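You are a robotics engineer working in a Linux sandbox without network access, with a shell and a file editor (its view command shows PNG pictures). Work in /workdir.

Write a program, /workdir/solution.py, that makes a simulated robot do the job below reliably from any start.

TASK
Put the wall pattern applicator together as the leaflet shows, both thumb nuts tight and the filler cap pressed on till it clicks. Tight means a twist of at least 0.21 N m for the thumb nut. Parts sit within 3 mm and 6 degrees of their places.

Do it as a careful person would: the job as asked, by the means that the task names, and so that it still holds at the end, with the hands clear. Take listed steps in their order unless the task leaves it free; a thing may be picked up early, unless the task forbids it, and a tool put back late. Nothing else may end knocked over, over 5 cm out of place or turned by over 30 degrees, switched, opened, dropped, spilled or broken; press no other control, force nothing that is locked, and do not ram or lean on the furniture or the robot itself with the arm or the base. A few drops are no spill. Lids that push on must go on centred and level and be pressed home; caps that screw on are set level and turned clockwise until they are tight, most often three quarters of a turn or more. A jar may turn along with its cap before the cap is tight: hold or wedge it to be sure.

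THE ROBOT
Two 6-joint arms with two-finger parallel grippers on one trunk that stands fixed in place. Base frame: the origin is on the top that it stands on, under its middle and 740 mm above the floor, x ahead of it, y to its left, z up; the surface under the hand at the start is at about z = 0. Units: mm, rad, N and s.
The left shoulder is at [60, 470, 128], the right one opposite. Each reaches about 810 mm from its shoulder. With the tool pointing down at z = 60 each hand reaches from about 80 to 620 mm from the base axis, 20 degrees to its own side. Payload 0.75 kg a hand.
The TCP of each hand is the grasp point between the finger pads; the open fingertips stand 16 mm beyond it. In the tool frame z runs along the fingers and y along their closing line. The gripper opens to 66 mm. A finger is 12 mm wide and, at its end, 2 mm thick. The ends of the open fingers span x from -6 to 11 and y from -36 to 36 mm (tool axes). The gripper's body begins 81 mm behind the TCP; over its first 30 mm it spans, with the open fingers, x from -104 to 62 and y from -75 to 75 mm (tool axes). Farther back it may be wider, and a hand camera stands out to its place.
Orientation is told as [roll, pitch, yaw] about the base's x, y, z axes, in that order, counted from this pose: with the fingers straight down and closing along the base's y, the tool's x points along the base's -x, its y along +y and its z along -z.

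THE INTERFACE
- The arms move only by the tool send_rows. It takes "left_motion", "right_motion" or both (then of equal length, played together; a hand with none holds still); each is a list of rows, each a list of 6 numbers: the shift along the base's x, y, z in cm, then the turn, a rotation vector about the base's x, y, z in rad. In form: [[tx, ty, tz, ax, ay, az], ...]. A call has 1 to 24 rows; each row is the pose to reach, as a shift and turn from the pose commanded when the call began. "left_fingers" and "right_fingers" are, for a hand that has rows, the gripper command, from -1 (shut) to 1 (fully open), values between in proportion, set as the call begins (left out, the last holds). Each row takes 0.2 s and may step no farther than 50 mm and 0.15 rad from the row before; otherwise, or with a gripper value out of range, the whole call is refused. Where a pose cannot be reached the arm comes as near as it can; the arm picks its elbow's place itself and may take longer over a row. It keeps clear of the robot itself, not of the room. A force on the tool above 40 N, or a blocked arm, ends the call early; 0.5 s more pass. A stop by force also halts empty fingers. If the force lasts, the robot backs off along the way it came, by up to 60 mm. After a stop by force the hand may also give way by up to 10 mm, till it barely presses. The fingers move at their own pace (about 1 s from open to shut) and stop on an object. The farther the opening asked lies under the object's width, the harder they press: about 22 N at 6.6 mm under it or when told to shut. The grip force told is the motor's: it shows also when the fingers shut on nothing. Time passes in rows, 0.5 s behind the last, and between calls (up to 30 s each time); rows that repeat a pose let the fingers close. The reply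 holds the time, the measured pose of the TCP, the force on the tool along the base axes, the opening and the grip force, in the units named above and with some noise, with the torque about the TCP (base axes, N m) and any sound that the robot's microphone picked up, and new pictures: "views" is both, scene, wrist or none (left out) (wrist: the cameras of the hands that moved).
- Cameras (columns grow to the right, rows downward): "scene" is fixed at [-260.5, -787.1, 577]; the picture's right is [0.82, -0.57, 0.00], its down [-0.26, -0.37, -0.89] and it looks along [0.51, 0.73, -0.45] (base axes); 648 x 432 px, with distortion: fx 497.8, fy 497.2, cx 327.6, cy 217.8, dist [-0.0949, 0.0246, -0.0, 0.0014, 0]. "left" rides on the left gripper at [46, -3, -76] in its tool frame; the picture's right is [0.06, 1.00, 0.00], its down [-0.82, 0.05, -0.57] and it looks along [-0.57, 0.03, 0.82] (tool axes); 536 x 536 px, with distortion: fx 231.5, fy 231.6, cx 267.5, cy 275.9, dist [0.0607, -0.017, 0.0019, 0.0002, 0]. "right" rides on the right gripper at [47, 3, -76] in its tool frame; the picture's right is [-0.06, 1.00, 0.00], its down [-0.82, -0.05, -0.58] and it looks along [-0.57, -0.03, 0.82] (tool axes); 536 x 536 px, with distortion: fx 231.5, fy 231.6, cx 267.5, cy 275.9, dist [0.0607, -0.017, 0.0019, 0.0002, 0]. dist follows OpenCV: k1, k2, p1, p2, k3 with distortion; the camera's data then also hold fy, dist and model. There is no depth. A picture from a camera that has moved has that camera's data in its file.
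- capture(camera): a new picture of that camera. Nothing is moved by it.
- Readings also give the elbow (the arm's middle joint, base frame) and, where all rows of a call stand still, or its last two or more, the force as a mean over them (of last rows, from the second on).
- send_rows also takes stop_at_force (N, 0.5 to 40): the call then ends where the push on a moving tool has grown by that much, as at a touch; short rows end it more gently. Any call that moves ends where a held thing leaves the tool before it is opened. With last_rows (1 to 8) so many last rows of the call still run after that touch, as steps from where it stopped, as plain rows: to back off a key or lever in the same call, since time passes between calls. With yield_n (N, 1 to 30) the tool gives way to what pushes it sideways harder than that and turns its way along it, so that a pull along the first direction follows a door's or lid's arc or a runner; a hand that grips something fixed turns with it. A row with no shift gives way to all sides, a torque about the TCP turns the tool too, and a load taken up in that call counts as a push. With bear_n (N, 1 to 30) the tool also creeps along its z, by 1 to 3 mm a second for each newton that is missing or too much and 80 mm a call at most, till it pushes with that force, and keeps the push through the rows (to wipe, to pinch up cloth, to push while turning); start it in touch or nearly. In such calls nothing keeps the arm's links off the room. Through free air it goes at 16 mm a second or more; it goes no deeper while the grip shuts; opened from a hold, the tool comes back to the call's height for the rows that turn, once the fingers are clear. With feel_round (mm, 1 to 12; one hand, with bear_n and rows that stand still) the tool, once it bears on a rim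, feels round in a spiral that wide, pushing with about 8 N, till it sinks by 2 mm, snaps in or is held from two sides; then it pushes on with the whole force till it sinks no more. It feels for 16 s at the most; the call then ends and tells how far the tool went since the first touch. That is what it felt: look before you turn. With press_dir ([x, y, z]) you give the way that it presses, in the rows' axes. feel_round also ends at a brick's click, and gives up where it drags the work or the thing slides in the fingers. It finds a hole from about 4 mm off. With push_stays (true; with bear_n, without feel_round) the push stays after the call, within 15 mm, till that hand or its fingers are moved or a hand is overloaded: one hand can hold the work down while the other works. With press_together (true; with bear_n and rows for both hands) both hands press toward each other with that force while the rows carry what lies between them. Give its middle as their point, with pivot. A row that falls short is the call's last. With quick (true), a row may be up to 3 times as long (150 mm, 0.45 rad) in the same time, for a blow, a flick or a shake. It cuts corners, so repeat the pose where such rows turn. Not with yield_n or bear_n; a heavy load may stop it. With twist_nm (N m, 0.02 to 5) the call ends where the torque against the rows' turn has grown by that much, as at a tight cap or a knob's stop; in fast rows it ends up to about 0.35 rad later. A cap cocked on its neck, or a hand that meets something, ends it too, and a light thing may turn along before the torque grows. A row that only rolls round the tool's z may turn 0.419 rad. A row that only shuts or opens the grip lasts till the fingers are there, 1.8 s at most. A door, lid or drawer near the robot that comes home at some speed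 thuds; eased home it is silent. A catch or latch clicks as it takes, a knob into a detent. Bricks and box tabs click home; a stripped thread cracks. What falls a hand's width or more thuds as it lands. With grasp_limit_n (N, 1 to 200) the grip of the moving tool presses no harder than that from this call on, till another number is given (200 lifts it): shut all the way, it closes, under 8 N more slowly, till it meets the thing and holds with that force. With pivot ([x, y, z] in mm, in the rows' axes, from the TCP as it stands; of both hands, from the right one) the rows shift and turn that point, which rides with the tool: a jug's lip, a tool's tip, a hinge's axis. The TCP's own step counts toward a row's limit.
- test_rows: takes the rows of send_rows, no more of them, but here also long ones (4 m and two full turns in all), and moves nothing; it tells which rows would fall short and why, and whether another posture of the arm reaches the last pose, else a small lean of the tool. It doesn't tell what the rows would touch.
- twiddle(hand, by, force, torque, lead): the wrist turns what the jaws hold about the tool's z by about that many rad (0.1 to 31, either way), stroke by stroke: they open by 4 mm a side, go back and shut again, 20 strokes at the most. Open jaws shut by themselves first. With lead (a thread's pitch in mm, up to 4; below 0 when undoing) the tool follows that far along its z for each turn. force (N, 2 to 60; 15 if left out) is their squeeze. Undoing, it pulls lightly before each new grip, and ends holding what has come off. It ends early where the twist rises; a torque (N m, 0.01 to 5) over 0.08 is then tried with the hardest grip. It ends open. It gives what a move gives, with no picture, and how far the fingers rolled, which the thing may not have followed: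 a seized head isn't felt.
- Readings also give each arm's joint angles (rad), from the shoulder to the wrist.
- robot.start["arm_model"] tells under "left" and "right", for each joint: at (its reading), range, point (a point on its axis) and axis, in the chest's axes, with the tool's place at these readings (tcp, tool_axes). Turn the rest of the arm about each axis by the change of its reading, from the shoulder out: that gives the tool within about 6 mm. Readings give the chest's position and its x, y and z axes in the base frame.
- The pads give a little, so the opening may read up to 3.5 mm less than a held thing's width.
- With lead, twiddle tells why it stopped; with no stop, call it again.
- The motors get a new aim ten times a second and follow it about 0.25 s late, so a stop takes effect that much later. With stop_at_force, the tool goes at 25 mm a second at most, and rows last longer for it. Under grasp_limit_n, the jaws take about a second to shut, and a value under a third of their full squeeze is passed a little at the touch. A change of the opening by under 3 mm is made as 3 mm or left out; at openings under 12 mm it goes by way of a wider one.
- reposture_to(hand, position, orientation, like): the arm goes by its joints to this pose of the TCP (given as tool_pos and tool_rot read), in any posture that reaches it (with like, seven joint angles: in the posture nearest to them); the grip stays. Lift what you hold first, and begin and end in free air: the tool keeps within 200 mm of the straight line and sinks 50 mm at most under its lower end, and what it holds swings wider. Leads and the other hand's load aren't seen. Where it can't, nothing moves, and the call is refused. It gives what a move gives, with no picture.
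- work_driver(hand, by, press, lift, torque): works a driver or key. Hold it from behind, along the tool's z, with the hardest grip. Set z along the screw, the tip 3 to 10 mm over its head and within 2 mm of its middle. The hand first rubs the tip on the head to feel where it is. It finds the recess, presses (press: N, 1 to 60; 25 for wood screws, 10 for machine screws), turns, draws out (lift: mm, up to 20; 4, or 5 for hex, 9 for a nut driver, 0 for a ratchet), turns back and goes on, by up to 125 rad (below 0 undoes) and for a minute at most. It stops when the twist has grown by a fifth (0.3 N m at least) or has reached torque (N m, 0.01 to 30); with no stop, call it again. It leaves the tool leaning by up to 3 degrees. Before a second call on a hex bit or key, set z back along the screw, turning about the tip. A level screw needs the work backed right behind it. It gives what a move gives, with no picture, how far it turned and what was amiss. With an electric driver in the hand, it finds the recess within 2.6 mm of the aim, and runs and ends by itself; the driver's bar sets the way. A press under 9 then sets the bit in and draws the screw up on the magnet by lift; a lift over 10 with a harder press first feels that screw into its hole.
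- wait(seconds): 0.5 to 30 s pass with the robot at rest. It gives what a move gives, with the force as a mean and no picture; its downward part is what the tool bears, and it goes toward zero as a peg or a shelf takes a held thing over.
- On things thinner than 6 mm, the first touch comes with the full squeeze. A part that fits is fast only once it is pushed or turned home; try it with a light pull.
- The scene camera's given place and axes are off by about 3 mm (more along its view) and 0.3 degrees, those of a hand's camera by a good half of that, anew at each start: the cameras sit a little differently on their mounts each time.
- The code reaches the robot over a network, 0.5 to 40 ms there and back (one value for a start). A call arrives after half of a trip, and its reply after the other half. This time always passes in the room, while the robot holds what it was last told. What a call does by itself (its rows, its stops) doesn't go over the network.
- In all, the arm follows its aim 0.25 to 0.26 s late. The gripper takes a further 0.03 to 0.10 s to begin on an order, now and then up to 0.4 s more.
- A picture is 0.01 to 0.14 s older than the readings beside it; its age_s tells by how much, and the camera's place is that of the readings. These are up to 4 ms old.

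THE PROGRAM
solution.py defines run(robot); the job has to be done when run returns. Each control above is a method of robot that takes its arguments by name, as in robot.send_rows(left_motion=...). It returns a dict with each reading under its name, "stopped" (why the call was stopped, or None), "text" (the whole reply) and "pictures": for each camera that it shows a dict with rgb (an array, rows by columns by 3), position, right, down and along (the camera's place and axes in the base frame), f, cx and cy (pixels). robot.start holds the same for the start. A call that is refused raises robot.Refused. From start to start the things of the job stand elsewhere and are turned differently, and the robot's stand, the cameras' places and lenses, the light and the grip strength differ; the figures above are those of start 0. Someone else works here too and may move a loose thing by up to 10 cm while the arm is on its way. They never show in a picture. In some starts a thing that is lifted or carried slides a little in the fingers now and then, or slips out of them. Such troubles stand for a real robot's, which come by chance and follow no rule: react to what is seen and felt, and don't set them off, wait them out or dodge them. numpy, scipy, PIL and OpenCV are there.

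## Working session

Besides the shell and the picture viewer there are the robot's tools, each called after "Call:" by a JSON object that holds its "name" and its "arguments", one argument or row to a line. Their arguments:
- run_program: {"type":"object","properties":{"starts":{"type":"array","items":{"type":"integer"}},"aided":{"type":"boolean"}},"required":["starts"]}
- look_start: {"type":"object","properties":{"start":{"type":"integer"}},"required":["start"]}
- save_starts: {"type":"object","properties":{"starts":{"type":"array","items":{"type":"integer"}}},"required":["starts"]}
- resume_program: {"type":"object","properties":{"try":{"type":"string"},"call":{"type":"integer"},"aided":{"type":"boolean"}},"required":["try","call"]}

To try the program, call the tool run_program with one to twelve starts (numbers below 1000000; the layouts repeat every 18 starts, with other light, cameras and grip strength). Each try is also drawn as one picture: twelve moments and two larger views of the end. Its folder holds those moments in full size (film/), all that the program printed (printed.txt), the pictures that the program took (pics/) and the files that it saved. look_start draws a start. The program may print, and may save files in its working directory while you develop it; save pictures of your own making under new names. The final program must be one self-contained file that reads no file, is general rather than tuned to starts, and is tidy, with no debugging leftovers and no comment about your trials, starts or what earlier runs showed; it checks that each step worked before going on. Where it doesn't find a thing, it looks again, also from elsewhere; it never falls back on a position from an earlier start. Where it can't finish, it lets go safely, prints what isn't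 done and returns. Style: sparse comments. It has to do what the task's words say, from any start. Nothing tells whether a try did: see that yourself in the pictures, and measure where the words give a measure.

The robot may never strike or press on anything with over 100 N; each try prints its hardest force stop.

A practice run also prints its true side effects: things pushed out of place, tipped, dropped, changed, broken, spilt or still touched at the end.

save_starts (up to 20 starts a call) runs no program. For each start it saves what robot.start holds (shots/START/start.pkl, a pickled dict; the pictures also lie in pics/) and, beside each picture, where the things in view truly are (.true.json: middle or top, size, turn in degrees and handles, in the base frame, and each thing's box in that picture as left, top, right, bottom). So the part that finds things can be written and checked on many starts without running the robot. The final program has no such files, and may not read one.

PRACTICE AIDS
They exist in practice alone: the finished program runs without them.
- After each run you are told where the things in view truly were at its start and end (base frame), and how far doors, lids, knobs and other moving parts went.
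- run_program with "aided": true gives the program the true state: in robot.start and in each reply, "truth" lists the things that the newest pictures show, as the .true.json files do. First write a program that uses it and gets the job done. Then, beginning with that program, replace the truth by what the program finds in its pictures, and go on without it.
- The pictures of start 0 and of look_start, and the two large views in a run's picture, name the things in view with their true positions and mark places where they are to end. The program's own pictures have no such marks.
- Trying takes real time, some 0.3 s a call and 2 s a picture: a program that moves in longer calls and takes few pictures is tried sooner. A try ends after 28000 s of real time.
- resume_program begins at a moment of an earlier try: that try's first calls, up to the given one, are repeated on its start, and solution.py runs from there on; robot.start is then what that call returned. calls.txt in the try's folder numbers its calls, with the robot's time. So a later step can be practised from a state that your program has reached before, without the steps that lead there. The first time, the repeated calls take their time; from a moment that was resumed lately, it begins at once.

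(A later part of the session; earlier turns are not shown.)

```bash
cd /workdir && cat p/7_job.py
```

```text
# ---------------------------------------------------------------- the job

STEPS = [*((BLOCK, shift(x, s * RAIL, 44)) for s in (1, -1) for x in (52, 0, -52)),
         (SPONGE, shift(0, 0, 60.5)), (PATTERN, shift(-52, 0, 60.5)), (SCOOP, shift(52, 0, 60.5)),
         (WIPER, shift(SLOT, 0, 40.5)),
         *((BAR, shift(0, s * RAIL, 70)) for s in (1, -1)),
         *((NUT, shift(STUD, s * RAIL, 80)) for s in (1, -1)),
         (CAP, shift(*NECK, TOP))]
SURVEY = [(-15, 260, 0), (35, 200, 0), (85, 240, 0), (88, 410, 0), (60, 400, 0), (52, 480, 25), (30, 480, 25),
          (25, 400, 0), (5, 440, 25)]
FRAME_VIEWS = [(330, 10, 0, 0), (250, 15, -18, -50), (240, 0, 10, -100), (260, 35, 0, -20),
               (250, 15, 18, 50), (240, 0, -10, 100), (240, 20, 0, 150)]
Move = namedtuple("Move", "cost arm hold end")


def rest_pose(arm):
    return around_shoulder(arm, -25, 210, 300)


class Job:
    def __init__(self, robot):
        self.arms = [Arm(robot, side) for side in SIDE]
        self.parts = [Part(kind) for kind, _ in STEPS] + [Part(STAND)]
        self.frame, self.clutter, self.goal = None, [], (None, None)
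        self.letdowns = []  # where a kind of part seemed to be and was not
        self.snags = []  # the arms' goals when something went wrong
        self.daring = 0  # by how many mm the hand may now come closer to other things

    def known(self, *but):
        return [part for part in self.parts if part.known and part not in but]

    def things(self, *but):
        fixed = [*ROBOT, (FRAME, self.frame), (SURROUNDINGS, self.frame)]
        return fixed + [(part.shape, part.pose) for part in self.known(*but)] + [(c, np.eye(4)) for c in self.clutter]

    def blinds(self, *but):
        return [solid for part in self.known(*but) for solid in moved(part.shape.solids, part.pose)]

    # ---- getting to know the place

    def survey(self, arm):
        views = []
        for azimuth, radius, tilt in SURVEY:
            arm.swing(arm.solve(around_shoulder(arm, azimuth, radius, 300, tilt)), opening=66)
            views.append(arm.look())
        arm.swing(arm.solve(rest_pose(arm)))
        return views

    def prepare(self):
        for arm in self.arms:
            arm.swing(arm.solve(rest_pose(arm)), opening=66)
        survey, closer = [], []
        for arm in self.arms:
            survey += self.survey(arm)
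            find_mount(arm, survey[-len(SURVEY):])
        for view in survey:
            view.update()
        rough = frame_outline(survey)
        if rough is None:
            raise Trouble("the frame is not to be seen")
        guesses = [rough @ turn(k * math.pi / 2 * Z) @ shift(-26) for k in range(4)]
        for arm in self.arms:
            for distance, tilt, lean, spin in FRAME_VIEWS:
                q = viewpoint(arm, rough[:3, 3] + TOP * Z, distance, tilt, lean, spin)
                if q is not None:
                    arm.swing(q)
                    closer.append(arm.look())
                    seen = sight_frame(closer[-1], guesses, len(arm.sightings) < 3)
                    if seen is not None:
                        self.frame = calibrate(self.arms, seen if self.frame is None else self.frame)
                        guesses = [self.frame]
            arm.swing(arm.solve(rest_pose(arm)))
            arm.parked = True
            if len(arm.sightings) < 3:
                raise Trouble("the frame is not recognised")
        for view in survey:
            view.update()
            if view.shows(apply(self.frame, FRAME.points)).mean() > 0.5:
                sight_frame(view, guesses, False)
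        self.frame = calibrate(self.arms, self.frame)
        for view in survey + closer:
            view.update()
        self.take_stock(Overview(survey + closer))

    def take_stock(self, overview):
        for kind in SPONGE, PATTERN, SCOOP, STAND, WIPER, BAR, CAP, NUT, BLOCK:
            self.identify([part for part in self.parts if part.kind is kind and not part.known], overview)
        self.clutter = overview.clutter(self.things())

    def identify(self, missing, overview, raised=()):
        """Gives the missing parts, all of one kind, the likeliest poses that no known part explains."""
        if not missing:
            return
        kind, loose = missing[0].kind, [part for part in self.parts if not part.seated]
        blinds = moved(FRAME.solids, self.frame) + self.blinds(*loose)
        found = candidates(kind, len(missing), overview, (*kind.lifts, *raised), self.things(), blinds)
        found += [recognise(kind, [part.pose], overview.views, blinds) for part in missing if part.pose is not None]
        for stand in self.known() if kind is WIPER else []:
            if stand.kind is STAND and (missing[0].pose is None or norm(missing[0].middle - stand.middle) < 90):
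                score, pose = recognise(kind, [stand.pose @ shift(z=5.5) @ kind.rests[0]], overview.views,
                                        blinds + moved(stand.shape.solids, stand.pose))
                found.append((score + 0.15, pose))
        found.sort(key=lambda pair: 0.15 * sum(k is kind and norm(at - pair[1][:3, 3]) < 20
                                               for k, at in self.letdowns) - pair[0])
        for merit, pose in found:
            others = [part for part in self.known() if part.kind is not STAND or kind is not WIPER]
            if missing and merit > 0.62 - 0.03 * self.daring and not any(map(Part(kind, pose).meets, others)):
                part, *missing = missing
                part.pose, part.known = pose, True
                trace_log("found", kind.name, merit, part.middle, pose[2, :3], truth_near(part.middle))
                for shape in self.clutter:
                    shape.cloud = shape.cloud[norm(shape.cloud - part.middle, axis=1) > part.shape.radius + 12]

    def seek(self, part):
        """Looks for a part round where it last was, then all over the table."""
        heights = (20, 45, 60, 85)
        if part.pose is not None:
            point, views = part.middle * [1, 1, 0], []
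            arm = min(self.arms, key=lambda arm: norm(point - shoulder(arm.side)))
            for distance, tilt, lean, spin in (320, 0, 0, 0), (280, 10, -15, -70), (280, 10, 15, 70):
                q = viewpoint(arm, point, distance, tilt, lean, spin)
                if q is not None and room(arm.tool(q), 66, self.things()) > 20:
                    self.travel(arm, arm.tool(q), opening=66)
                    views.append(arm.look())
            if views:
                self.identify([part], Overview(views, point[:2], (240, 240)), heights)
        if not part.known:
            for arm in self.arms:
                self.park(arm)
            self.identify([part], Overview([view for arm in self.arms for view in self.survey(arm)]), heights)
        if not part.known:
            part.pose = None
            raise Trouble("it is nowhere to be seen")

    # ---- moving about

    def aloft(self, arm, tool, height):
        """Poses within reach above this one, with hand and load at that height; the nearest first."""
        points = [*finger_corners(arm.width), PALM_CORNERS]
        if arm.load:
            points.append(apply(arm.held, arm.load.shape.cloud))
        M = shift(z=max(0, height - apply(tool, np.concatenate(points))[:, 2].min())) @ tool
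        azimuth = heading(arm, tool[:3, 3])
        shifts = [shift(*turn((azimuth + a * DEG) * Z)[:3, 0] * back) for back in (10, 20, 35, 60, 90, 130)
                  for a in (180, 0, 120, -120)]
        return itertools.islice((S @ M for S in (np.eye(4), *shifts) if arm.solve(S @ M, 0.05) is not None), 8)

    def gap(self, arm, tool, things):
        """How far the hand and its load stay from the things, up to 15 mm."""
        least = min(15, room(tool, arm.width, things))
        if arm.load:
            points = apply(tool @ arm.held, arm.load.shape.cloud[::5])
            least = min(least, *(clearance(shape.solids, apply(inv(M), points))
                                 for shape, M in things if shape is not GUARD))
        return least

    def route(self, arm, goal):
        """Joint vectors that lead straight to a near goal, or else up, across and down to it."""
        things = self.things(arm.load) + [(OTHER_HAND, other.tool()) for other in self.arms if other is not arm]
        start, dice = arm.tool(), np.random.default_rng(len(self.snags))

        def clear(path, *ends):
            least = min(self.gap(arm, M, things) for M in ends)
            return all(self.gap(arm, arm.tool(q), things) > min(least, 0.7 * least) - 0.5 - self.daring for q in path)

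        def straight(a, b):
            try:
                path = arm.straight(a, b)
            except Trouble:
                return None
            return path if clear(arm.straight(a, b, 12), a, b) else None

        distance, angle = apart(start, goal)
        if distance < 110 and angle < 0.6 and not arm.load and (direct := straight(start, goal)):
            return direct
        for height in 108, 150, 210, 280:
            rise = next((path for up in self.aloft(arm, start, height) if (path := straight(start, up))), None)
            over = next((over for over in self.aloft(arm, goal, height) if straight(over, goal)), None)
            if rise is None or over is None:
                continue
            first, last = rise[-1], arm.solve(over, 0.07)
            vias = first + dice.random((40, 6)) * (last - first)
            vias[:, :3] += dice.normal([0, -0.2, 0.1], 0.2, (40, 3))
            vias = sorted((via for via in vias.clip(LOW, HIGH) if ordinary(arm.side, via)),
                          key=lambda via: norm(via - first) + norm(via - last))
            for via in None, *vias:
                across = arm.arc(first, last) if via is None else arm.arc(first, via)[:-2] + arm.arc(via, last)
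                lowest = min(arm.tool(q)[2, 3] for q in across)
                if lowest > min(arm.tool(first)[2, 3], over[2, 3]) - 20 and clear(across, arm.tool(first), over):
                    return rise[:-2] + across[:-1] + arm.straight(over, goal)
        raise Trouble("there is no clear way")

    def park(self, arm):
        if not arm.parked:
            arm.follow(self.route(arm, rest_pose(arm)))
            arm.parked = True

    def travel(self, arm, goal, **options):
        for other in self.arms:
            if other is not arm and not other.load:
                self.park(other)
        path = self.route(arm, goal)
        arm.parked = False
        arm.follow(path, **options)

    # ---- planning

    def effort(self, arm, tool):
        """The arm's strain at this pose, and more where something like it went wrong before."""
        cost = strain(arm, tool)
        gaps = [apart(tool, M) for other, M in self.snags if other is arm and cost is not None]
        return cost and cost + 1.5 * sum(distance < 40 and angle < 0.15 for distance, angle in gaps)

    def moves(self, choice, ends):
        """Every way of either arm to use one of these holds at one of these poses, easiest first."""
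        tools = [(hold, end, end @ hold.pose) for hold in choice for end in ends]
        found = [Move(cost + hold.cost, arm, hold, end) for hold, end, tool in tools
                 if tool[2, 2] < -0.55 and abs(tool[2, 1]) < 0.65
                 for arm in self.arms if (cost := self.effort(arm, tool)) is not None]
        return sorted(found, key=lambda move: move.cost)

    def roomy(self, part, move, seated=False):
        tool, things = move.end @ move.hold.pose, self.things(part)
        if seated:
            return passable(shift(z=part.kind.loose) @ tool, move.hold.width + 3, things, 0, 0.5)
        return passable(tool, move.hold.width + 8, things, table_under(part, move.end), 1 - self.daring)

    def takes(self, part):
        """The moves that could pick the part up; an arm that is already there keeps its way."""
        found = []
        for move in self.moves(part.kind.holds, [part.pose]):
            distance, angle = apart(move.arm.tool(), part.pose @ move.hold.pose)
            found.append(move._replace(cost=move.cost + min(0.5, distance / 1000 + angle)))
        return sorted(found, key=lambda move: move.cost)

    def straight_in(self, part, takes, puts, limit):
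        """The easiest move that both picks the part up and seats it, or None."""
        take = {(move.arm, id(move.hold)): move for move in takes}
        pairs = [(take[put.arm, id(put.hold)], put) for put in puts if (put.arm, id(put.hold)) in take]
        blocked = set()
        for first, put in sorted(pairs, key=lambda pair: pair[0].cost + pair[1].cost):
            if first.cost + put.cost - put.hold.cost < limit and id(put.hold) not in blocked:
                if not self.roomy(part, first):
                    blocked.add(id(put.hold))
                elif self.roomy(part, put, True):
                    return put
        return None

    def some(self, part, moves, count, seated=False):
        return list(itertools.islice((move for move in moves if self.roomy(part, move, seated)), count))

    def places(self, part, rest):
        """Poses for the part on free table that lies well within both arms' reach."""
        cloud = np.concatenate([apply(M, shape.cloud) for shape, M in self.things(part)])
        taken, outline = KDTree(cloud[cloud[:, 2] < 120, :2]), apply(rest, part.shape.cloud[::3])
        grid = sorted(itertools.product(range(80, 460, 20), range(-340, 341, 20)), key=lambda p: math.hypot(p[0] - 170, p[1]))
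        spots, poses = [], []
        for spot in grid:
            if len(spots) < 16 and math.hypot(*spot) > 115 and all(math.dist(spot, other) > 35 for other in spots):
                turned = (shift(*spot) @ turn(yaw * DEG * Z) for yaw in range(0, 360, 30))
                free = [M @ rest for M in turned if taken.query(apply(M, outline)[:, :2])[0].min() > 20]
                spots += [spot] * bool(free)
                poses += free
        return poses

    def relay(self, part, takes, puts):
        """The move to a free place from which the part is easier to seat, turning it upright on the way."""
        def usable(hold, rest):
            tool = rest @ hold.pose
            return tool[2, 2] < -0.55 and abs(tool[2, 1]) < 0.55 and room(tool, hold.width + 8, [], table_under(part, rest)) > 1

        kind = part.kind
        for level, rest in enumerate(kind.steady):
            if level and rest[2, 2] < part.pose[2, 2] - 0.5:
                break
            firsts = self.some(part, (move for move in takes if usable(move.hold, rest)), 10)
            seconds = self.some(part, puts, 6, True) if level == 0 else [
                Move(hold.cost, arm, hold, None) for hold in kind.holds for arm in self.arms if usable(hold, rest)
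                and any(usable(hold, other) for other in kind.steady if other[2, 2] > rest[2, 2] + 0.5)][:12]
            options = []
            for pose in self.places(part, rest) if firsts else []:
                both = [[move._replace(cost=move.cost + cost, end=pose) for move in moves
                         if (cost := self.effort(move.arm, pose @ move.hold.pose)) is not None] for moves in (firsts, seconds)]
                if all(both):
                    options.append([min(moves, key=lambda move: move.cost) for moves in both])
            for pair in sorted(options, key=lambda pair: pair[0].cost + pair[1].cost):
                if all(self.roomy(part, move) and room(move.end @ move.hold.pose, 66, ROBOT, -np.inf) > 25
                       for move in pair):
                    return pair[0]
        return None

    def meeting(self, part, takes, puts):
        """The moves of the two arms that pass the wiper from one to the other."""
        takes, puts, options = self.some(part, takes, 8), self.some(part, puts, None, True), []
        pairs = [(take.cost + put.cost - min(gap, 45) / 15, take, put) for take in takes for put in puts
                 if take.arm is not put.arm and (gap := room(take.hold.pose, 66, [(OTHER_HAND, put.hold.pose)], -np.inf)) > 20]
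        for x, y, yaw, roll in itertools.product((220, 300), (-100, 0, 100), range(0, 360, 20), (-45, 45)):
            pose, known = shift(x, y, 190) @ turn(yaw * DEG * Z) @ turn(roll * DEG * Y), {}
            for cost, *pair in pairs:
                for move in pair:
                    if id(move) not in known:
                        known[id(move)] = self.effort(move.arm, pose @ move.hold.pose)
                costs = [known[id(move)] for move in pair]
                if None not in costs:
                    options.append((cost + sum(costs) + 2 * max(costs), pose, *pair))
        for _, pose, take, put in sorted(options, key=lambda option: option[0]):
            if all(room(pose @ move.hold.pose @ shift(z=-back), 66, self.things(part)) > 30
                   for move in (take, put) for back in (0, 90)):
                return take._replace(end=pose), put
        return None, None

    def plan(self, part, puts, relays):
        """The next move with the part, and the move that seats it if that can follow without setting it down."""
        takes = self.takes(part)
        easy = [move for move in takes if relays or move.cost - move.hold.cost < 3]
        move = put = self.straight_in(part, easy, puts, 5.5)
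        if move is None and part.kind is not WIPER and relays < 3:
            move = self.relay(part, takes, puts)
        if move is None:
            move = put = self.straight_in(part, takes, puts, 12)
        if move is None and part.kind is WIPER:
            return self.meeting(part, takes, puts)
        return move, put

    def overlook(self, part):
        """An arm and a pose of its tool from which to have a closer look at the part."""
        tools = [(arm, placed(outward(heading(arm, part.middle), tilt * DEG), part.middle + 15 * Z))
                 for arm in self.arms for tilt in (-30, 0, 25, 50)]
        tools = [(cost + 3 * (room(tool, 66, ROBOT, -np.inf) < 5), arm, tool) for arm, tool in tools
                 if (cost := self.effort(arm, tool)) is not None]
        if not tools:
            self.doubt(part)
            raise Trouble("it is out of reach")
        return min(tools, key=lambda option: option[0])[1:]
```

```bash
cd /workdir && cat p/7_job2.py p/8_run.py
```

```text
    # ---- handling

    def sight(self, arm, part, tool):
        """Measures the part from two places on the way down to it."""
        sides = ((50, 30), (50, -30), (50, 0)) if part.kind.long else ((0, 60), (0, -60), (50, 0), (-50, 0))
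        aside = [shift(z=65) @ tool @ shift(x, y, -back) for back in (15, 60) for x, y in (*sides, (0, 0))]
        above = [shift(z=z) @ tool @ shift(z=-back) for z, back in ((35, 0), (30, 15), (50, 0), (50, 30))]
        self.goal, views = (arm, tool), []
        for poses, least in (aside, 15), (above, 6):
            for M in [M for M in poses if arm.solve(M) is not None and room(M, 66, self.things()) > least][:3]:
                with suppress(Trouble):
                    self.travel(arm, M, opening=66)
                    views.append(arm.look())
                    break
        if not views:
            raise Trouble("there is no room for the hand")
        found = measure(part, views, self.blinds(part))
        last = fit(part.shape, found.pose, views[-1:], [0.5] * 3 + [0.01] * 3, (1.5,), self.blinds(part))
        trace_log("pick", part, views[-1], found, log(inv(part.pose) @ found.pose))
        trace_log("last", last.score, last.count, found.pose[:3, 3], truth_near(apply(found.pose, part.shape.middle)))
        if found.score < 0.5 or last.score < 0.4:
            self.doubt(part)
            raise Trouble("it is not where it was")
        part.pose = found.pose

    def doubt(self, part):
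        part.known = False
        self.letdowns.append((part.kind, part.pose[:3, 3]))

    def pick(self, arm, part, hold, offered=False):
        tool, things, table = part.pose @ hold.pose, self.things(part), table_under(part, part.pose)
        self.goal, way = (arm, tool), way_out(tool)
        openings = [44] if offered else [min(66, hold.width + more) for more in (16, 12, 8)]
        opening = max(openings, key=lambda width: min(4, round(room(tool, width, things, table), 1)))
        above = (apply(part.pose, part.shape.cloud) @ way).max() - apply(tool, TIPS) @ way
        above = 22 if offered else min(above, 24) + 3 if opening < hold.width + 16 else 12
        arm.grip(opening)
        self.travel(arm, shift(*max(28, above + 8) * way) @ tool)
        arm.line(shift(*(above + 5) * way) @ tool, 10)
        miss = arm.align(shift(*above * way) @ tool, PADS, 0.8)
        edgewise = hold.width > 40 and part.kind is WIPER  # the thin blade is caught only with the tips on the table
        arm.slide(-(above + miss @ way + 6 * edgewise) * way)
        if edgewise:
            arm.relax()
        for k in range(0 if edgewise else 3):
            lag = (apply(arm.tool(), PADS) - apply(tool, PADS)) @ way
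            if k == 2 and lag > 4:
                raise Trouble("the fingers do not get down to it")
            if k < 2 and lag > 1.2:
                arm.slide(-min(lag, 4) * way)
        arm.grip(0)
        trace_log("gripped", arm.width, arm.squeeze, log(inv(tool) @ arm.tool()), arm.force)
        if not hold.width - 4 < arm.width < hold.width + 2:
            arm.grip(opening)
            self.doubt(part)
            raise Trouble("the grip missed")
        slip = log(shift(*-PADS) @ inv(arm.tool()) @ tool @ shift(*PADS)) * [1, 0, not edgewise, 0, 1, 0]
        arm.load, arm.hold, arm.origin = part, hold, part.pose
        arm.held = shift(*PADS) @ exp(slip) @ shift(*-PADS) @ inv(hold.pose)

    def see_load(self, arm, view):
        """Measures how the part sits in the fingers; it may have slid down a little."""
        part, across, up = arm.load, view.tool[:3, 1], way_out(view.tool)
        pads = shift(*apply(view.tool, (2, 0, 11)))
        pads[:3, :3] = np.c_[np.cross(across, up), across, up]
        options = dict(blinds=moved(FRAME.solids, self.frame), axes=pads)
        guess = view.tool @ arm.held
        found = fit(part.shape, guess, [view], [0.4, 0.2, 0.4, 0.006, 0.015, 0.006], (3, 2, 1.5), **options)
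        if found.score < 0.8 or part.kind.long:
            aside, swing = ((0,), 0.04) if part.kind.long else ((-2.5, 0, 2.5), 0.07)
            slides = [pads @ shift(x, 0, z) @ turn(k * swing * Y) @ inv(pads) @ guess
                      for x in aside for z in (2, 0, -2.5, -5) for k in (-1, 0, 1)]
            other = best_fit(part.shape, slides, [view], [0.3 * len(aside), 0.2, 1.5, 0.006, 0.04, 0.006], **options)
            trace_log("slide?", part, view, other, log(inv(pads) @ other.pose @ inv(guess) @ pads))
            if other.score > found.score + 0.1 and other.count > 0.9 * found.count:
                found = other
        trace_log("load", part, view, found, log(inv(pads) @ found.pose @ inv(guess) @ pads))
        arm.held = inv(view.tool) @ found.pose
        part.pose = found.pose

    def see_frame(self, view):
        found = fit(FRAME, self.frame, [view], [1.5, 1.5, 1.5, 0.004, 0.004, 0.004], blinds=self.blinds(),
                    axes=placed(np.eye(4), view.tool[:3, 3]))
        trace_log("frame", None, view, found, log(inv(view.tool) @ found.pose @ inv(self.frame) @ view.tool))
        return found.pose

    def release(self, arm, gap):
        arm.load = None
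        arm.grip(arm.hold.width + gap)
        arm.withdraw(30)

    def let_down(self, arm, ground):
        """Lowers the load until something bears it, at that level or below, and lets go."""
        part = arm.load
        for _ in range(160):
            before = part.pose[2, 3]
            arm.slide(-2.5 * Z)
            bottom = apply(part.pose, part.shape.cloud)[:, 2].min()
            if bottom < -7 or before - part.pose[2, 3] < 1.2 and (bottom < ground or arm.force[2] > 14):
                trace_log("put", bottom, arm.force)
                arm.relax()
                return self.release(arm, 12)
        raise Trouble("nothing bears it")

    def put_down(self, arm, pose):
        part = arm.load
        self.goal = arm, pose @ inv(arm.held)
        self.travel(arm, shift(z=20) @ pose @ inv(arm.held))
        self.see_load(arm, arm.look())
        arm.line(shift(z=8) @ pose @ inv(arm.held), 10)
        self.let_down(arm, apply(pose, part.shape.cloud)[:, 2].min() + 4)
        part.pose = placed(pose, (*part.pose[:2, 3], pose[2, 3]))

    def hand_over(self, giver, pose, taker, hold):
        part = giver.load
        self.goal = giver, pose @ inv(giver.held)
        self.travel(giver, pose @ inv(giver.held))
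        self.see_load(giver, giver.look())
        tool = part.pose @ hold.pose
        self.goal = taker, tool
        self.travel(taker, tool @ shift(30, 0, -90), opening=66)
        views = [taker.look()]
        taker.line(tool @ shift(z=-35))
        views.append(taker.look())
        guesses = [part.pose @ shift(x, y, z) for x, y, z in itertools.product((-4, 0, 4), (-4, 0, 4), (-2, 2))]
        found = best_fit(part.shape, guesses, views, [4, 4, 2, 0.03, 0.1, 0.03], axes=part.pose @ shift(z=30),
                         blinds=moved(finger_solids(giver.width), giver.tool()))
        trace_log("offered", part, views[-1], found, log(inv(part.pose) @ found.pose))
        trace_log("true", part.middle, truth_near(part.middle))
        if found.score > 0.5:
            part.pose = found.pose
        self.pick(taker, part, hold, offered=True)
        giver.load = taker.origin = None
        giver.grip(66)
        giver.withdraw(60, -giver.tool()[:3, 2])
        taker.withdraw(30)

    def fetch(self, part, seat):
        """Takes the part in a grip that suits its seat; returns the arm and the seat as turned for that grip."""
        puts = self.moves(part.kind.grips, [self.frame @ seat @ twin for twin in part.kind.twins])
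        sighted, relays, daring = None, 0, self.daring
        for _ in range(14):
            if not part.known:
                self.seek(part)
            for self.daring in range(daring, 5, 2):
                move, put = self.plan(part, puts, relays)
                if move:
                    break
            if move is None and sighted:
                self.doubt(part)
                raise Trouble("there is no way to hold it")
            arm, tool = (move.arm, part.pose @ move.hold.pose) if move else self.overlook(part)
            trace_log("plan", part.kind.name, move is put, arm.side, tool[2, :3], *([move.cost, move.end[:3, 3], move.end[2, :3]] if move else []))
            distance, angle = apart(sighted[1], tool) if sighted and sighted[0] is arm else (np.inf, 0)
            if distance > 25 or angle > 0.6:
                self.sight(arm, part, tool)
                sighted = arm, tool
                continue
            self.pick(arm, part, move.hold)
            arm.withdraw(25)
            if put is None:
                self.put_down(arm, move.end)
                sighted, relays = None, relays + 1
                continue
            if put is not move:
                self.hand_over(arm, move.end, put.arm, put.hold)
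            return put.arm, inv(self.frame) @ put.end
        raise Trouble("there is no way to bring it")

    # ---- putting parts in

    def line_up(self, arm, seat):
        """Brings the load above its seat and returns that seat as seen from there."""
        height = arm.load.kind.entry
        self.goal = arm, self.frame @ seat @ inv(arm.held)
        self.travel(arm, shift(z=height + 14) @ self.frame @ seat @ inv(arm.held))
        view = arm.look()
        self.see_load(arm, view)
        goal = self.see_frame(view) @ seat
        arm.line(shift(z=height + 7) @ goal @ inv(arm.held), 10)
        return goal

    def insert(self, arm, seat):
        """Gets the load started in its seat and returns where that seat is."""
        part, entry = arm.load, arm.load.kind.entry

        def entered():
            trace_log("entered", log(inv(goal) @ part.pose) * [1, 1, 1, 57, 57, 57], arm.force)
            off = (inv(goal) @ part.pose)[:3, 3]
            return off[2] < entry - 2.8 and norm(off[:2]) < 7

        step = 3.5 if part.kind in ROLLERS else 1.3
        for k, offset in enumerate([(0, 0), (0, 0), (0, step), (0, -step), (1.3, 0), (-1.3, 0)]):
            if k % 4 == 0:
                goal = self.line_up(arm, seat)
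            miss = arm.align(goal @ shift(*offset, entry + 2.5) @ inv(arm.held), arm.held[:3, 3],
                             angle=min(0.02, 0.5 / part.shape.radius))
            trace_log("aligned", miss, log(inv(goal) @ part.pose)[3:] / DEG)
            arm.slide(-(7.5 + miss[2]) * Z)
            if entered():
                return goal
            arm.slide(-3 * Z)
            if entered():
                return goal
            if part.kind in (WIPER, BAR) or k in (1, 5) and part.kind not in ROLLERS:
                arm.send([arm.command] * 2, bear_n=6, feel_round=4, press_dir=[0, 0, -1])
                trace_log("felt", log(inv(goal) @ part.pose) * [1, 1, 1, 57, 57, 57], arm.force, say(arm))
                if entered():
                    return goal
            arm.line(shift(z=entry + 7) @ goal @ inv(arm.held), 10)
        raise Trouble("it does not go in")

    def rub(self, arm, goal, sway):
        """Moves the load to and fro along its length, so that an end that rests on the frame drops in."""
        start = shift(z=-2) @ goal @ inv(arm.held)
        path = [arm.solve(shift(*k * sway / 3 * goal[:3, 1]) @ start, 0.07)
                for k in (0, 1, 2, 3, 3, 1, -1, -2, -3, -3, -1, 0, 0)]
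        arm.follow([arm.q if q is None else q for q in path])
        trace_log("rubbed", log(inv(goal) @ arm.load.pose) * [1, 1, 1, 57, 57, 57], arm.force)

    def sink(self, arm, goal):
        part = arm.load

        def height():
            return part.pose[2, 3] - goal[2, 3] - part.kind.loose

        arm.slide(-max(0, height()) * Z)
        trace_log("sunk", log(inv(goal) @ part.pose) * [1, 1, 1, 57, 57, 57], arm.force)
        if part.kind in ROLLERS:
            self.rub(arm, goal, 3)
        for _ in range(2):
            if height() > 1.5:
                arm.slide(-3 * Z)
                trace_log("more", log(inv(goal) @ part.pose) * [1, 1, 1, 57, 57, 57], arm.force)
        if height() > 2.5 and part.kind in (*ROLLERS, WIPER):
            self.rub(arm, goal, 7)
        arm.relax()

    def screw_down(self, arm, seat, goal):
        """Runs the nut down its stud stroke by stroke, then tightens it."""
        nut, width, way = arm.load, arm.hold.width, SIDE[arm.side]
        arm.slide(-5 * Z)
        arm.load, nut.pose, turned, torque, met = None, goal, 0, 0.32, False
        for _ in range(20):
            start = arm.q[5]
            if met:
                torque, met = max(0.24, torque - 0.02), False
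                tight = arm.tighten(torque)
                trace_log("tight", torque, say(arm), apply(inv(goal) @ arm.tool(), TIPS), truth_near(nut.middle))
                if tight:
                    return
            else:
                try:
                    arm.roll(2.7 - way * start, 0.4 if turned < 27 else 0.23, twist_nm=0.12)
                except Trouble:
                    met, nut.fast = True, turned > 6
            turned += abs(arm.q[5] - start)
            trace_log("stroke", turned, apply(inv(goal) @ arm.tool(), TIPS), arm.width, met, arm.stopped)
            if met or turned < 6:
                arm.relax()
            arm.grip(width + 12)
            arm.roll((-1.0 if met else -2.7) - way * arm.q[5], 0.4)
            if met or norm(apply(inv(goal) @ arm.tool(), TIPS)[:2]) > 2:
                self.regrip(arm, goal)
            arm.grip(0)
            if arm.width < width - 4:
                self.release(arm, 12)
                self.locate(arm, nut, seat)
                self.regrip(arm, goal)
                arm.grip(0)
        raise Trouble("the nut does not get tight")

    def regrip(self, arm, goal):
        """Sets the open fingers upright round the nut."""
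        upright = placed(turn(np.cross(arm.tool()[:3, 2], -Z)) @ arm.tool(), goal[:3, 3] + 24 * Z)
        if apart(arm.tool(), upright)[0] > 6:
            arm.line(shift(z=25) @ placed(upright, (*arm.tool()[:2, 3], upright[2, 3])), 10)
            arm.line(shift(z=20) @ upright, 10)
            arm.line(shift(z=4) @ upright, 10)
        arm.align(upright, PADS, 0.7)

    def press_home(self, arm, cap, seat):
        """Presses on the middle of the cap with the shut fingertips until it clicks."""
        clicks = arm.clicks
        for _ in range(4):
            self.locate(arm, cap, seat)
            top = apply(cap.pose, (0, 0, 16))
            ways = [placed(outward(heading(arm, top), tilt * DEG), top) @ shift(*-FINGER[1]) for tilt in (15, 25, 35)]
            tool = next((M for M in ways if (cost := strain(arm, M)) is not None and cost < 2), ways[-1])
            self.travel(arm, shift(z=20) @ tool, opening=0)
            arm.align(shift(z=5) @ tool, FINGER[1])
            with suppress(Trouble):
                arm.slide(-7 * Z)
                while arm.clicks == clicks and arm.force[2] < 37 and apply(arm.tool(), FINGER[1])[2] > top[2] - 9:
                    arm.play([arm.aim() + arm.spring(FINGER[1], -4 * Z)] * 3)
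                    trace_log("press", apply(arm.tool(), FINGER[1]) - top, arm.force, say(arm))
            cap.fast = arm.clicks > clicks
            arm.relax()
            arm.withdraw(35)
            arm.grip(66)
            if cap.fast:
                return
        raise Trouble("the cap does not click")

    def locate(self, arm, part, seat, within=12.0):
        """Looks, if need be from several sides, at a part in its seat; tells whether it is down within so many mm."""
        start, views, cloud = arm.tool(), [], part.shape.cloud
        blinds = moved(FRAME.solids, self.frame) + self.blinds(part)
        tip = 0.07 * Y * (part.kind is WIPER) + 0.05 * X * (part.kind in ROLLERS)
        for aside in 0, 45, -45:
            if aside:
                with suppress(Trouble):
                    self.travel(arm, shift(z=30) @ start @ shift(30 * part.kind.long, aside), opening=66)
            views.append(arm.look())
            if not aside:
                goal = self.see_frame(views[0]) @ seat
            guesses = [goal @ shift(z=z + 8) @ turn(k * tip) @ shift(z=-8)
                       for z in (0, 3, 6, 9) for k in ((0, -1, 1) if tip.any() else (0,))]
            found = best_fit(part.shape, guesses, views, [0.6, 0.6, 4, 0.03, 0.03, 0.02], blinds=blinds)
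            height = (apply(found.pose, cloud) - apply(goal, cloud))[:, 2].max()
            trace_log("seen", part, views[-1], found, log(inv(goal) @ found.pose))
            if found.score > (0.7 if part.kind is WIPER and not aside else 0.5) and -4 < height < within:
                break
        trace_log("truth", truth_near(apply(goal, part.shape.middle)))
        part.pose = found.pose
        if found.score < 0.45:
            part.known = part.fast = False
            raise Trouble("it is not at its place")
        return height < within

    def seat(self, part, seat):
        arm, seat = self.fetch(part, seat)
        goal = self.insert(arm, seat)
        if part.kind is NUT:
            self.screw_down(arm, seat, goal)
        else:
            self.sink(arm, goal)
        self.release(arm, 6)
        if part.kind is CAP:
            self.press_home(arm, part, seat)
        if not self.locate(arm, part, seat, 6 if part.kind.long else 3.5):
            raise Trouble("it is not all the way down")
        part.pose, part.seated = self.frame @ seat, True

    def mount(self, kind, seat):
        """Puts a part of that kind into the seat, trying again after a mishap."""
        point, self.snags = apply(self.frame @ seat, (0, 0, 0)), []
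        for attempt in range(8):
            loose = [part for part in self.parts if part.kind is kind and not part.seated]
            part = min(loose, key=lambda part: (part.known, norm(part.middle - point) if part.known else 0))
            self.daring = min(4, max(0, attempt - 1))
            try:
                return self.seat(part, seat)
            except Trouble as trouble:
                trace_log("TROUBLE", kind.name, trouble)
                if attempt == 7 or part.fast:
                    raise
                self.snags.append(self.goal)
                self.empty_hands()

    def empty_hands(self):
        """Backs the hands out and sets down what they hold."""
        for arm in sorted(self.arms, key=lambda arm: arm.load is not None):
            with suppress(Trouble):
                if not arm.parked:
                    arm.relax()
                    if not arm.load:
                        arm.grip(min(66, arm.width + 8))
                    if self.gap(arm, arm.tool(), self.things(arm.load)) < 15:
                        arm.withdraw(35)
            if arm.load:
                self.set_aside(arm)

    def set_aside(self, arm):
        """Sets the load down on free table, else where it came from, else right below."""
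        part = arm.load
        rest = max(part.kind.rests, key=lambda M: -(M @ inv(arm.held))[2, 2] + 0.3 * M[2, 2])
        free, back = self.places(part, rest), [] if arm.origin is None else [arm.origin]
        for poses in (back, free) if part.kind in ROLLERS else (free, back):
            for move in self.some(part, (move for move in self.moves([arm.hold], poses) if move.arm is arm), 2):
                with suppress(Trouble):
                    if arm.load:
                        self.put_down(arm, move.end)
        if arm.load:
            part.known = False
            with suppress(Trouble):
                self.let_down(arm, 4)
        if arm.load:
            raise Trouble("there is nowhere to set it down")


def run(robot):
    job, done = Job(robot), 0
    try:
        job.prepare()
        for kind, seat in STEPS:
            job.mount(kind, seat)
            done += 1
    except Trouble as trouble:
        print(f"Stopped: {trouble}. Not done:", ", ".join(kind.name for kind, _ in STEPS[done:]))
        with suppress(Trouble):
            job.empty_hands()
    for arm in job.arms:
        if job.frame is not None:
            with suppress(Trouble):
                job.park(arm)
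```

```bash
cd /workdir && cat dev0.py dev1.py c2.py build.py sub.py lg.py tx.py th.py sh.py rp.py mock.py
```

```text
import pickle, traceback
np.set_printoptions(precision=2, suppress=True, linewidth=170)
class Tap:
    """records every call"""
    def __init__(s, robot):
        s.r = robot; s.start = robot.start; s.Refused = robot.Refused; s.calls = [('start', {}, s.strip(robot.start))]
    def strip(s, d):
        d = dict(d)
        if d.get('pictures'): d['pictures'] = {k: {**v, 'rgb': cv2.imencode('.png', v['rgb'])[1]} for k, v in d['pictures'].items()}
        return d
    def __getattr__(s, name):
        def f(**kw):
            r = getattr(s.r, name)(**kw); s.calls.append((name, kw, s.strip(r)))
            if (r.get('t') or 0) > LIMIT[0]: raise RuntimeError('dev time limit')
            return r
        return f
LIMIT = [2100]; LOG = []; TAP = [None]; TXT = []; SNAPS = {}
def trace_log(tag, *a):
    n = len(TAP[0].calls) - 1 if TAP[0] else 0
    if len(a) > 2 and isinstance(a[1], View):
        part, v, f = a[:3]
        LOG.append((n, tag, part.kind.name if part else 'frame', v.arm.side, v.tool, v.pose, v.width, f.pose))
        a = (part.kind.name if part else '', 'score %.2f/%d' % (f.score, f.count), *[x * [1, 1, 1, 57.3, 57.3, 57.3] for x in a[3:]])
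    TXT.append(' '.join([str(n), tag] + [('%.2f' % x if isinstance(x, float) else str(x)) for x in a]))
KINDS = {'bearing block': BLOCK, 'keeper bar': BAR, 'paint wiper': WIPER, 'thumb nut': NUT, 'filler cap': CAP, 'pattern roller': PATTERN, 'sponge roller': SPONGE, 'scoop roller': SCOOP}
def say(arm): return [l for l in arm.text.split('\n') if not l.startswith(('left_', 'right_', 'chest', 'left j', 'right j', 't:'))]
def truth_near(point):
    T = [c[2]['truth'] for c in TAP[0].calls if 'truth' in c[2]][-32:] if TAP[0] else []
    for some in T[::-1]:
        t = min(some, key=lambda t: norm(np.array(t['centre']) - point), default=None)
        if t and norm(np.array(t['centre']) - point) < 25: return '%s %s yaw %s tilt %s' % (t['name'], t['centre'], t['yaw'], t['tilt'])
def snapshot(job):
    return dict(frame=job.frame.tolist(), parts=[(None if p.pose is None else p.pose.tolist(), p.known, p.seated) for p in job.parts],
                arms=[dict(fix=a.fix.tolist(), mount=a.mount.tolist(), command=a.command.tolist(), parked=a.parked) for a in job.arms],
                clutter=[c.cloud.astype(int).tolist() for c in job.clutter])
def restore(robot, S):
    job = Job.__new__(Job); job.frame = np.array(S['frame']); job.arms = []; job.letdowns = []; job.snags = []; job.goal = (None, None); job.clutter = []; job.daring = 0
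    job.parts = [Part(kind) for kind, _ in STEPS] + [Part(STAND)]
    for p, (M, known, seated) in zip(job.parts, S['parts']): p.pose, p.known, p.seated = None if M is None else np.array(M), known, seated
    for c in S['clutter']:
        if c: job.clutter.append(Shape(1)); job.clutter[-1].cloud = np.array(c, float)
    for side, A in zip(SIDE, S['arms']):
        a = Arm.__new__(Arm); a.robot, a.side, a.clicks, a.origin = robot, side, 0, None; a.read(robot.start); a.checks = 2; a.sightings = []; a.load = a.hold = a.held = None
        a.fix, a.mount, a.command, a.parked = np.array(A['fix']), np.array(A['mount']), np.array(A['command']), A['parked']; job.arms.append(a)
    return job
_mount = Job.mount
def mount(job, kind, seat):
    C = TAP[0].calls; n = max(k for k, c in enumerate(C) if c[0] not in ('capture', 'test_rows')); step = next(k for k, s in enumerate(STEPS) if s[1] is seat)
    SNAPS[step] = dict(snapshot(job), call=n, step=step); trace_log('STEP', step, kind.name, 't', C[n][2]['t'])
    return _mount(job, kind, seat)
Job.mount = mount
def logged(main):
    def run(robot):
        robot = TAP[0] = Tap(robot)
        try: main(robot)
        except Exception: trace_log('CRASH', traceback.format_exc())
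        finally: open('log.txt', 'w').write('\n'.join(TXT) + '\n'); pickle.dump((robot.calls, (LOG, SNAPS)), open('log.pkl', 'wb'))
    return run
run = logged(run)
def main(robot):
    job = Job(robot); job.prepare()
    for kind, seat in STEPS:
        try: job.mount(kind, seat)
        except Trouble as e: print('FAILED', kind.name, e); trace_log('FAILED', kind.name, e); job.empty_hands()
    for arm in job.arms: job.park(arm)
run = logged(main)
"""python3 c2.py run -> v/c2_<run>.pkl (state just before take_stock); get(run) -> job, views, truth"""
from rp import *
import sys,glob
from cache import alltruth
def get(run):
    S,calls=pickle.load(open(f'v/c2_{run}.pkl','rb'));r=src.TAP[0]=Replay(calls);r.calls=calls;r.start=[c for c in calls if c[0]!='capture'][-1][2];job=restore(r,S)
    return job,views_at(job,calls,[n for n,c in enumerate(calls) if c[0]=='capture']),alltruth(calls)
RUNS=[os.path.basename(p)[3:-4] for p in sorted(glob.glob('v/c2_*'))]
if __name__=='__main__':
    run=sys.argv[1];calls,_=load(run);r=src.TAP[0]=Replay(calls);job=Job(r);Job.take_stock=lambda *a:None;job.prepare()
    C=calls[:r.n+2]
    C=[(a,b,{**d,'pictures':{k:{**v,'rgb':v['rgb']} for k,v in d['pictures'].items()}} if a=='capture' else {k:v for k,v in d.items() if k!='pictures'}) for a,b,d in C]
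    pickle.dump((snapshot(job),C),open(f'v/c2_{run}.pkl','wb'))
import sys,glob
s=''.join(open(f).read() for f in sorted(glob.glob('p/*.py')))
open('src.py','w').write(s)
for f in sys.argv[1:]: s+=open(f).read()
open('solution.py','w').write(s)
compile(s,'solution.py','exec')
def sub(f,old,new):
    s=open(f).read();assert s.count(old)==1,(s.count(old),old);open(f,'w').write(s.replace(old,new))
"""python3 lg.py run step [maxlines] [grep-out]"""
import sys,re
L=open(f'runs/{sys.argv[1]}/log.txt').read().split('\n');on=False;out=[]
for l in L:
    w=l.split()
    if len(w)>2 and w[1]=='STEP': on=w[2] in sys.argv[2].split(',')
    if on and not(len(sys.argv)>4 and len(w)>1 and w[1] in sys.argv[4].split(',')): out.append(re.sub(r'\[ ','[',re.sub(r' +',' ',l)).replace('; the commanded pose is now the measured one','')[:170])
print('\n'.join(out[:int(sys.argv[3]) if len(sys.argv)>3 else 60]))
from rl import *
import sys
calls,_=pickle.load(open(f'runs/{sys.argv[1]}/log.pkl','rb'))
for n in map(int,sys.argv[2:]):
    c=calls[n];print(n,{k:(v if 'motion' not in k else len(v)) for k,v in c[1].items()},[l for l in c[2]['text'].split('\n') if not l.startswith(('left_','right_','chest','t:'))],[(c[2][s+'_tool_pos'],c[2][s+'_joint angles']) for s in ('left','right') if s+'_motion' in c[1]])
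"""truth history: th.py run name"""
from rl import *
import sys
calls,_=load(sys.argv[1]);last={}
for n,c in enumerate(calls):
    for t in c[2].get('truth',[]):
        if sys.argv[2] in t['name']:
            k=(tuple(t['centre']),t['yaw'],t['tilt'])
            if k not in last: print(n,c[0],t['name'],*k)
            last[k]=1
"""show logged fits: python3 sh.py run n1 n2 ... [-c cols] [-r radius]"""
from rl import *
import src,sys
from src import *
KN={k.name:k.shape for k in vars(src).values() if isinstance(k,Kind)};KN['frame']=FRAME
class FA: pass
def mkview(calls,LOG,n):
    p=list(calls[n][2]['pictures'].values())[0];es=[e for e in LOG if e[0]==n]
    a=FA();a.q=np.zeros(6);a.width=es[0][6] if es else 66;T=es[0][4] if es else np.eye(4);a.tool=lambda q:T;a.mount=inv(T)@es[0][5] if es else np.eye(4)
    return View(a,p),es
def show(run,ns,r=130,cols=3,sz=600,gam=.7,plain=False,centre=None):
    calls,(LOG,_)=load(run);ims=[]
    for n in ns:
        while calls[n][0]!='capture': n-=1
        v,es=mkview(calls,LOG,n);c=np.array([268,215.]);pts=[]
        for e in es:
            p=trace(v,KN[e[2]],e[7],())[1];pts.append(p)
            if e[2]!='frame' and len(p): c=(p.min(0)+p.max(0))/2
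        if centre is not None: c=np.array(centre,float)
        sc=sz/(2*r);A=np.array([[sc,0,sz/2-c[0]*sc],[0,sc,sz/2-c[1]*sc]])
        im=cv2.warpAffine((255*(v.rgb[:,:,::-1]/255)**gam).astype('u1'),A,(sz,sz),flags=cv2.INTER_CUBIC)
        for p,col in zip(pts,[(0,0,255),(255,0,255),(255,255,0)]*5):
            for q in (p*sc+A[:,2]) if not plain else []: cv2.circle(im,tuple(np.round(q*16).astype(int)),18,col,-1,cv2.LINE_AA,4)
        ims.append(im)
    mont(ims,'v/a.png',cols,labels=[str(n) for n in ns])
if __name__=='__main__':
    import argparse;P=argparse.ArgumentParser();P.add_argument('run');P.add_argument('n',type=int,nargs='+');P.add_argument('-r',type=int,default=130);P.add_argument('-c',type=int,default=3);P.add_argument('-s',type=int,default=500);P.add_argument('-p',action='store_true')
    a=P.parse_args();show(a.run,a.n,a.r,a.c,a.s,plain=a.p)
from rl import *
import src,time,os
exec(open('dev0.py').read(),src.__dict__)
from src import *
class Replay:
    """replays a log; motion calls are matched loosely: jump to the reading before the next capture"""
    Refused=KeyError
    def __init__(s,calls): s.calls=calls[:1];s.all=calls;s.start=calls[0][2];s.n=0
    def nextcap(s): return next((n for n in range(s.n+1,len(s.all)) if s.all[n][0]=='capture'),len(s.all))
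    def send_rows(s,**kw):
        side='left' if 'left_motion' in kw else 'right';n=s.nextcap()
        return [c for c in s.all[:n] if c[0]!='capture'][-1][2]
    def capture(s,**kw):
        s.n=s.nextcap();s.calls=s.all[:s.n+1];assert s.all[s.n][1]==kw;return s.all[s.n][2]
def views_at(job,calls,ns):
    A={a.side:a for a in job.arms};V=[]
    for n in ns:
        a=A[calls[n][1]['camera']];a.read([c for c in calls[:n] if c[0]!='capture'][-1][2]);V.append(View(a,calls[n][2]['pictures'][a.side]))
    return V
def job_at(run,step):
    calls,(LOG,S)=load(run);r=Replay(calls);r.start=calls[S[step]['call']][2];return restore(r,S[step]),calls,LOG
"""ideal robot: python3 mock.py <layout start> [-v]"""
from rp import *
import sys,glob
class Mock:
    class Refused(Exception): pass
    def __init__(s,last):
        s.start=dict(last);s.r=dict(last);s.calls=[('start',{},s.r)];s.rows=0;s.worst={};s.r['stopped']=None;s.r['t']=0;s.tag=''
    def bind(s,job): s.job=job;s.cmd={a.side:a.command.copy() for a in job.arms};s.nut=0
    def send_rows(s,**kw):
        side='left' if 'left_motion' in kw else 'right';rows=kw[side+'_motion'];arm=[a for a in s.job.arms if a.side==side][0]
        assert 1<=len(rows)<=24,len(rows)
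        r=s.r=dict(s.r);r['text']='';r['stopped']=None;c0=prev=s.cmd[side];q=arm.q
        for row in rows:
            M=placed(turn(row[3:])@c0,c0[:3,3]+10*np.array(row[:3]));d,a=apart(prev,M)
            pure=d<1e-6 and norm(log(inv(prev)@M)[3:5])<1e-2
            if d>50 or a>(.419 if pure else .15): raise s.Refused('row too long %.1f %.3f'%(d,a))
            prev=M;aim=inverse(side,M)
            if aim is None: r['text']='out of reach';prev=forward(side,q+sag(q));break
            aim[5]+=2*math.pi*round((q[5]-aim[5])/2/math.pi)
            e=aim-q-sag(q);q=q+np.sign(e)*np.maximum(abs(e)-friction(q),0)
            things=[t for t in s.job.things(arm.load,s.part)]+[(OTHER_HAND,o.tool()) for o in s.job.arms if o is not arm]
            if s.check:
                g=room(arm.tool(q),r[side+'_gripper_width'],things);k=s.tag
                if g<s.worst.get(k,(1,))[0]: s.worst[k]=(round(g,1),side,arm.tool(q)[:3,3].round(),sys._getframe(4).f_code.co_name,sys._getframe(5).f_code.co_name)
        if 'twist_nm' in kw:
            s.nut+=1
            if s.nut%3==0: r['stopped']='the torque grew'
        s.cmd[side]=prev if not r['stopped'] else forward(side,q+sag(q));s.rows+=len(rows);r['t']+=.2*len(rows)+.5
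        M=forward(side,q);r[side+'_tool_pos']=M[:3,3];r[side+'_tool_rot']=Rotation.from_matrix((M@inv(DOWN))[:3,:3]).as_euler('xyz');r[side+'_joint angles']=np.insert(q,2,0)
        if side+'_fingers' in kw:
            w=(kw[side+'_fingers']+1)*33
            if w==0 and sys._getframe(2).f_code.co_name=='grip': w=s.width-1
            r[side+'_gripper_width']=w
        s.calls.append(('send_rows',kw,r));return r
class FV:
    def __init__(s,arm): s.tool=arm.tool()
Arm.look=lambda arm:FV(arm)
src.measure=lambda part,views,blinds:Fit(part.pose,1,100,None)
src.best_fit=lambda shape,guesses,*a,**k:Fit(guesses[len(guesses)//2],1,100,None)
Job.see_load=lambda *a:None
Job.see_frame=lambda job,v:job.frame
def locate(job,arm,part,seat,within=0): part.pose=job.frame@seat;return True
Job.locate=locate
Arm.tighten=lambda *a:True
_sp=Arm.spring
def spring(arm,*a): arm.clicks+=1;return _sp(arm,*a)
Arm.spring=spring
src.fit=lambda shape,M,*a,**k:Fit(M,1,100,None)
_pick=Job.pick
def pick(job,arm,part,hold,**k): arm.robot.width=hold.width;arm.robot.part=part;return _pick(job,arm,part,hold,**k)
Job.pick=pick
def seek(job,part): print(*src.TXT[-6:],sep='\n');raise SystemExit('seek')
Job.seek=seek
def setup(n,check=True):
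    S,last=pickle.load(open(glob.glob(f'v/stock_*{n}.pkl')[0],'rb'));r=Mock(last);job=restore(r,S);r.bind(job);src.TAP[0]=r;r.part=None;r.check=check;src.TXT.clear();return r,job
if __name__=='__main__':
    n=sys.argv[1];r,job=setup(n);t0=time.time();out=[]
    for k,(kind,seat) in enumerate(STEPS):
        r.tag=k;m=len(src.TXT);t=time.time()
        try: job.mount(kind,seat)
        except Trouble as e: out.append(f'\n  FAIL {k} {kind.name} {e}');continue
        L=src.TXT[m:];P=[l.split() for l in L if ' plan ' in l]
        out.append('%d:%s%s'%(k,''.join(('L' if 'left' in p else 'R') if 'True' in p else ('l' if 'left' in p else 'r') for p in P),'(%ds)'%(time.time()-t) if time.time()-t>8 else ''))
        out+=['\n  '+l+'\n' for l in L if 'TROUBLE' in l][:2]
    print(n,'sim %ds cpu %ds'%(r.r['t'],time.time()-t0),*out,{k:v for k,v in r.worst.items() if v[0]<0 and v[3] not in ('put_down','let_down') and k not in (9,14) and v[0]<-1})
    if '-v' in sys.argv: print('\n'.join(l for l in src.TXT if ' plan ' in l or 'STEP' in l or 'TROU' in l))
```

```bash
cd /workdir && python3 build.py dev0.py dev1.py && cat m23.py cache.py rl.py && ls v/c2_* | wc -l && ls runs
```

```text
from rp import *
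import sys
run=sys.argv[1];calls,_=load(run);r=src.TAP[0]=Replay(calls);job=Job(r)
def ts(job,ov):
    blinds=moved(FRAME.solids,job.frame)
    F=candidates(STAND,1,ov,(0,),job.things(),blinds);F.sort(key=lambda f:-f[0])
    for m,M in F[:5]:
        s,p=recognise(WIPER,[M@shift(z=5.5)@WIPER.rests[0]],ov.views,blinds+moved(STAND.shape.solids,M))
        print('%.2f'%m,M[:3,3],(inv(job.frame)@M)[:3,3],'wiper %.2f'%s,p[:3,3])
    print([(round(float(m),2),M[:2,3]) for m,M in ov.peaks(STAND.patch,0,6,job.things())])
    cv2.imwrite('v/a.png',cv2.resize(np.hstack([ov.layer('wood',14),ov.layer('pale',5)])*255,None,fx=1.6,fy=1.6))
Job.take_stock=ts
job.prepare()
"""python3 cache.py run.. -> v/<run>.pkl ; get(run) -> job, views, truth"""
from rp import *
import sys,glob
def alltruth(calls):
    T=[]
    for c in calls:
        for t in c[2].get('truth',[]):
            if not any(t['name']==u['name'] and norm(np.array(t['centre'])-u['centre'])<5 for u in T): T.append(t)
    return T
def get(run):
    job,V,T=pickle.load(open(f'v/{run}.pkl','rb'))
    out=[]
    for side,q,width,pic in V:
        a=[a for a in job.arms if a.side==side][0];a.q,a.width=q,width
        out.append(View(a,{**pic,'rgb':cv2.imdecode(pic['rgb'],1)}))
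    return job,out,T
RUNS=[os.path.basename(p) for p in sorted(glob.glob('runs/02[23]_start*'))]
if __name__=='__main__':
  for run in sys.argv[1:]:
    job,V,calls=prepared(run);job.robot=None
    for a in job.arms: a.robot=None
    pics=[p for _,_,p in pictures(calls)]
    pickle.dump((job,[(v.arm.side,v.q,v.width,{**p,'rgb':cv2.imencode('.png',p['rgb'])[1]}) for v,p in zip(V,pics)],alltruth(calls)),open(f'v/{run}.pkl','wb'))
import pickle,cv2,numpy as np,glob
from mont import mont
np.set_printoptions(precision=2,suppress=True,linewidth=190)
def load(run):
    calls,extra=pickle.load(open(glob.glob(f'runs/{run}/log.pkl')[0],'rb'))
    for c in calls:
        for p in (c[2].get('pictures') or {}).values(): p['rgb']=cv2.imdecode(p['rgb'],1)
    return calls,extra
def pictures(calls): return [(i,c[1]['camera'],c[2]['pictures'][c[1]['camera']]) for i,c in enumerate(calls) if c[0]=='capture']
36
002_start1
003_start0
004_start0
005_start1
005_start12
005_start9
006_start0
006_start13
007_start0
007_start9
008_start0
009_start0
010_start0
011_start0
011_start3
011_start9
012_start9
013_start0
014_start0
014_start9
015_start0
015_start10
015_start2
016_start2
017_start0
018_start0
019_start0
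020_start0
021_start0
022_start100
022_start101
022_start102
022_start103
022_start104
022_start105
022_start106
022_start107
022_start108
023_start109
023_start110
023_start111
023_start112
023_start113
023_start114
023_start115
023_start116
023_start117
024_start0
024_start1
024_start16
024_start3
024_start5
024_start9
025_start0
025_start1
025_start5
026_start3
027_start198
027_start199
027_start200
027_start201
027_start202
027_start203
027_start205
027_start206
027_start207
027_start210
027_start212
027_start214
028_start217
028_start218
028_start219
028_start220
028_start221
028_start223
028_start225
028_start227
028_start230
028_start232
```

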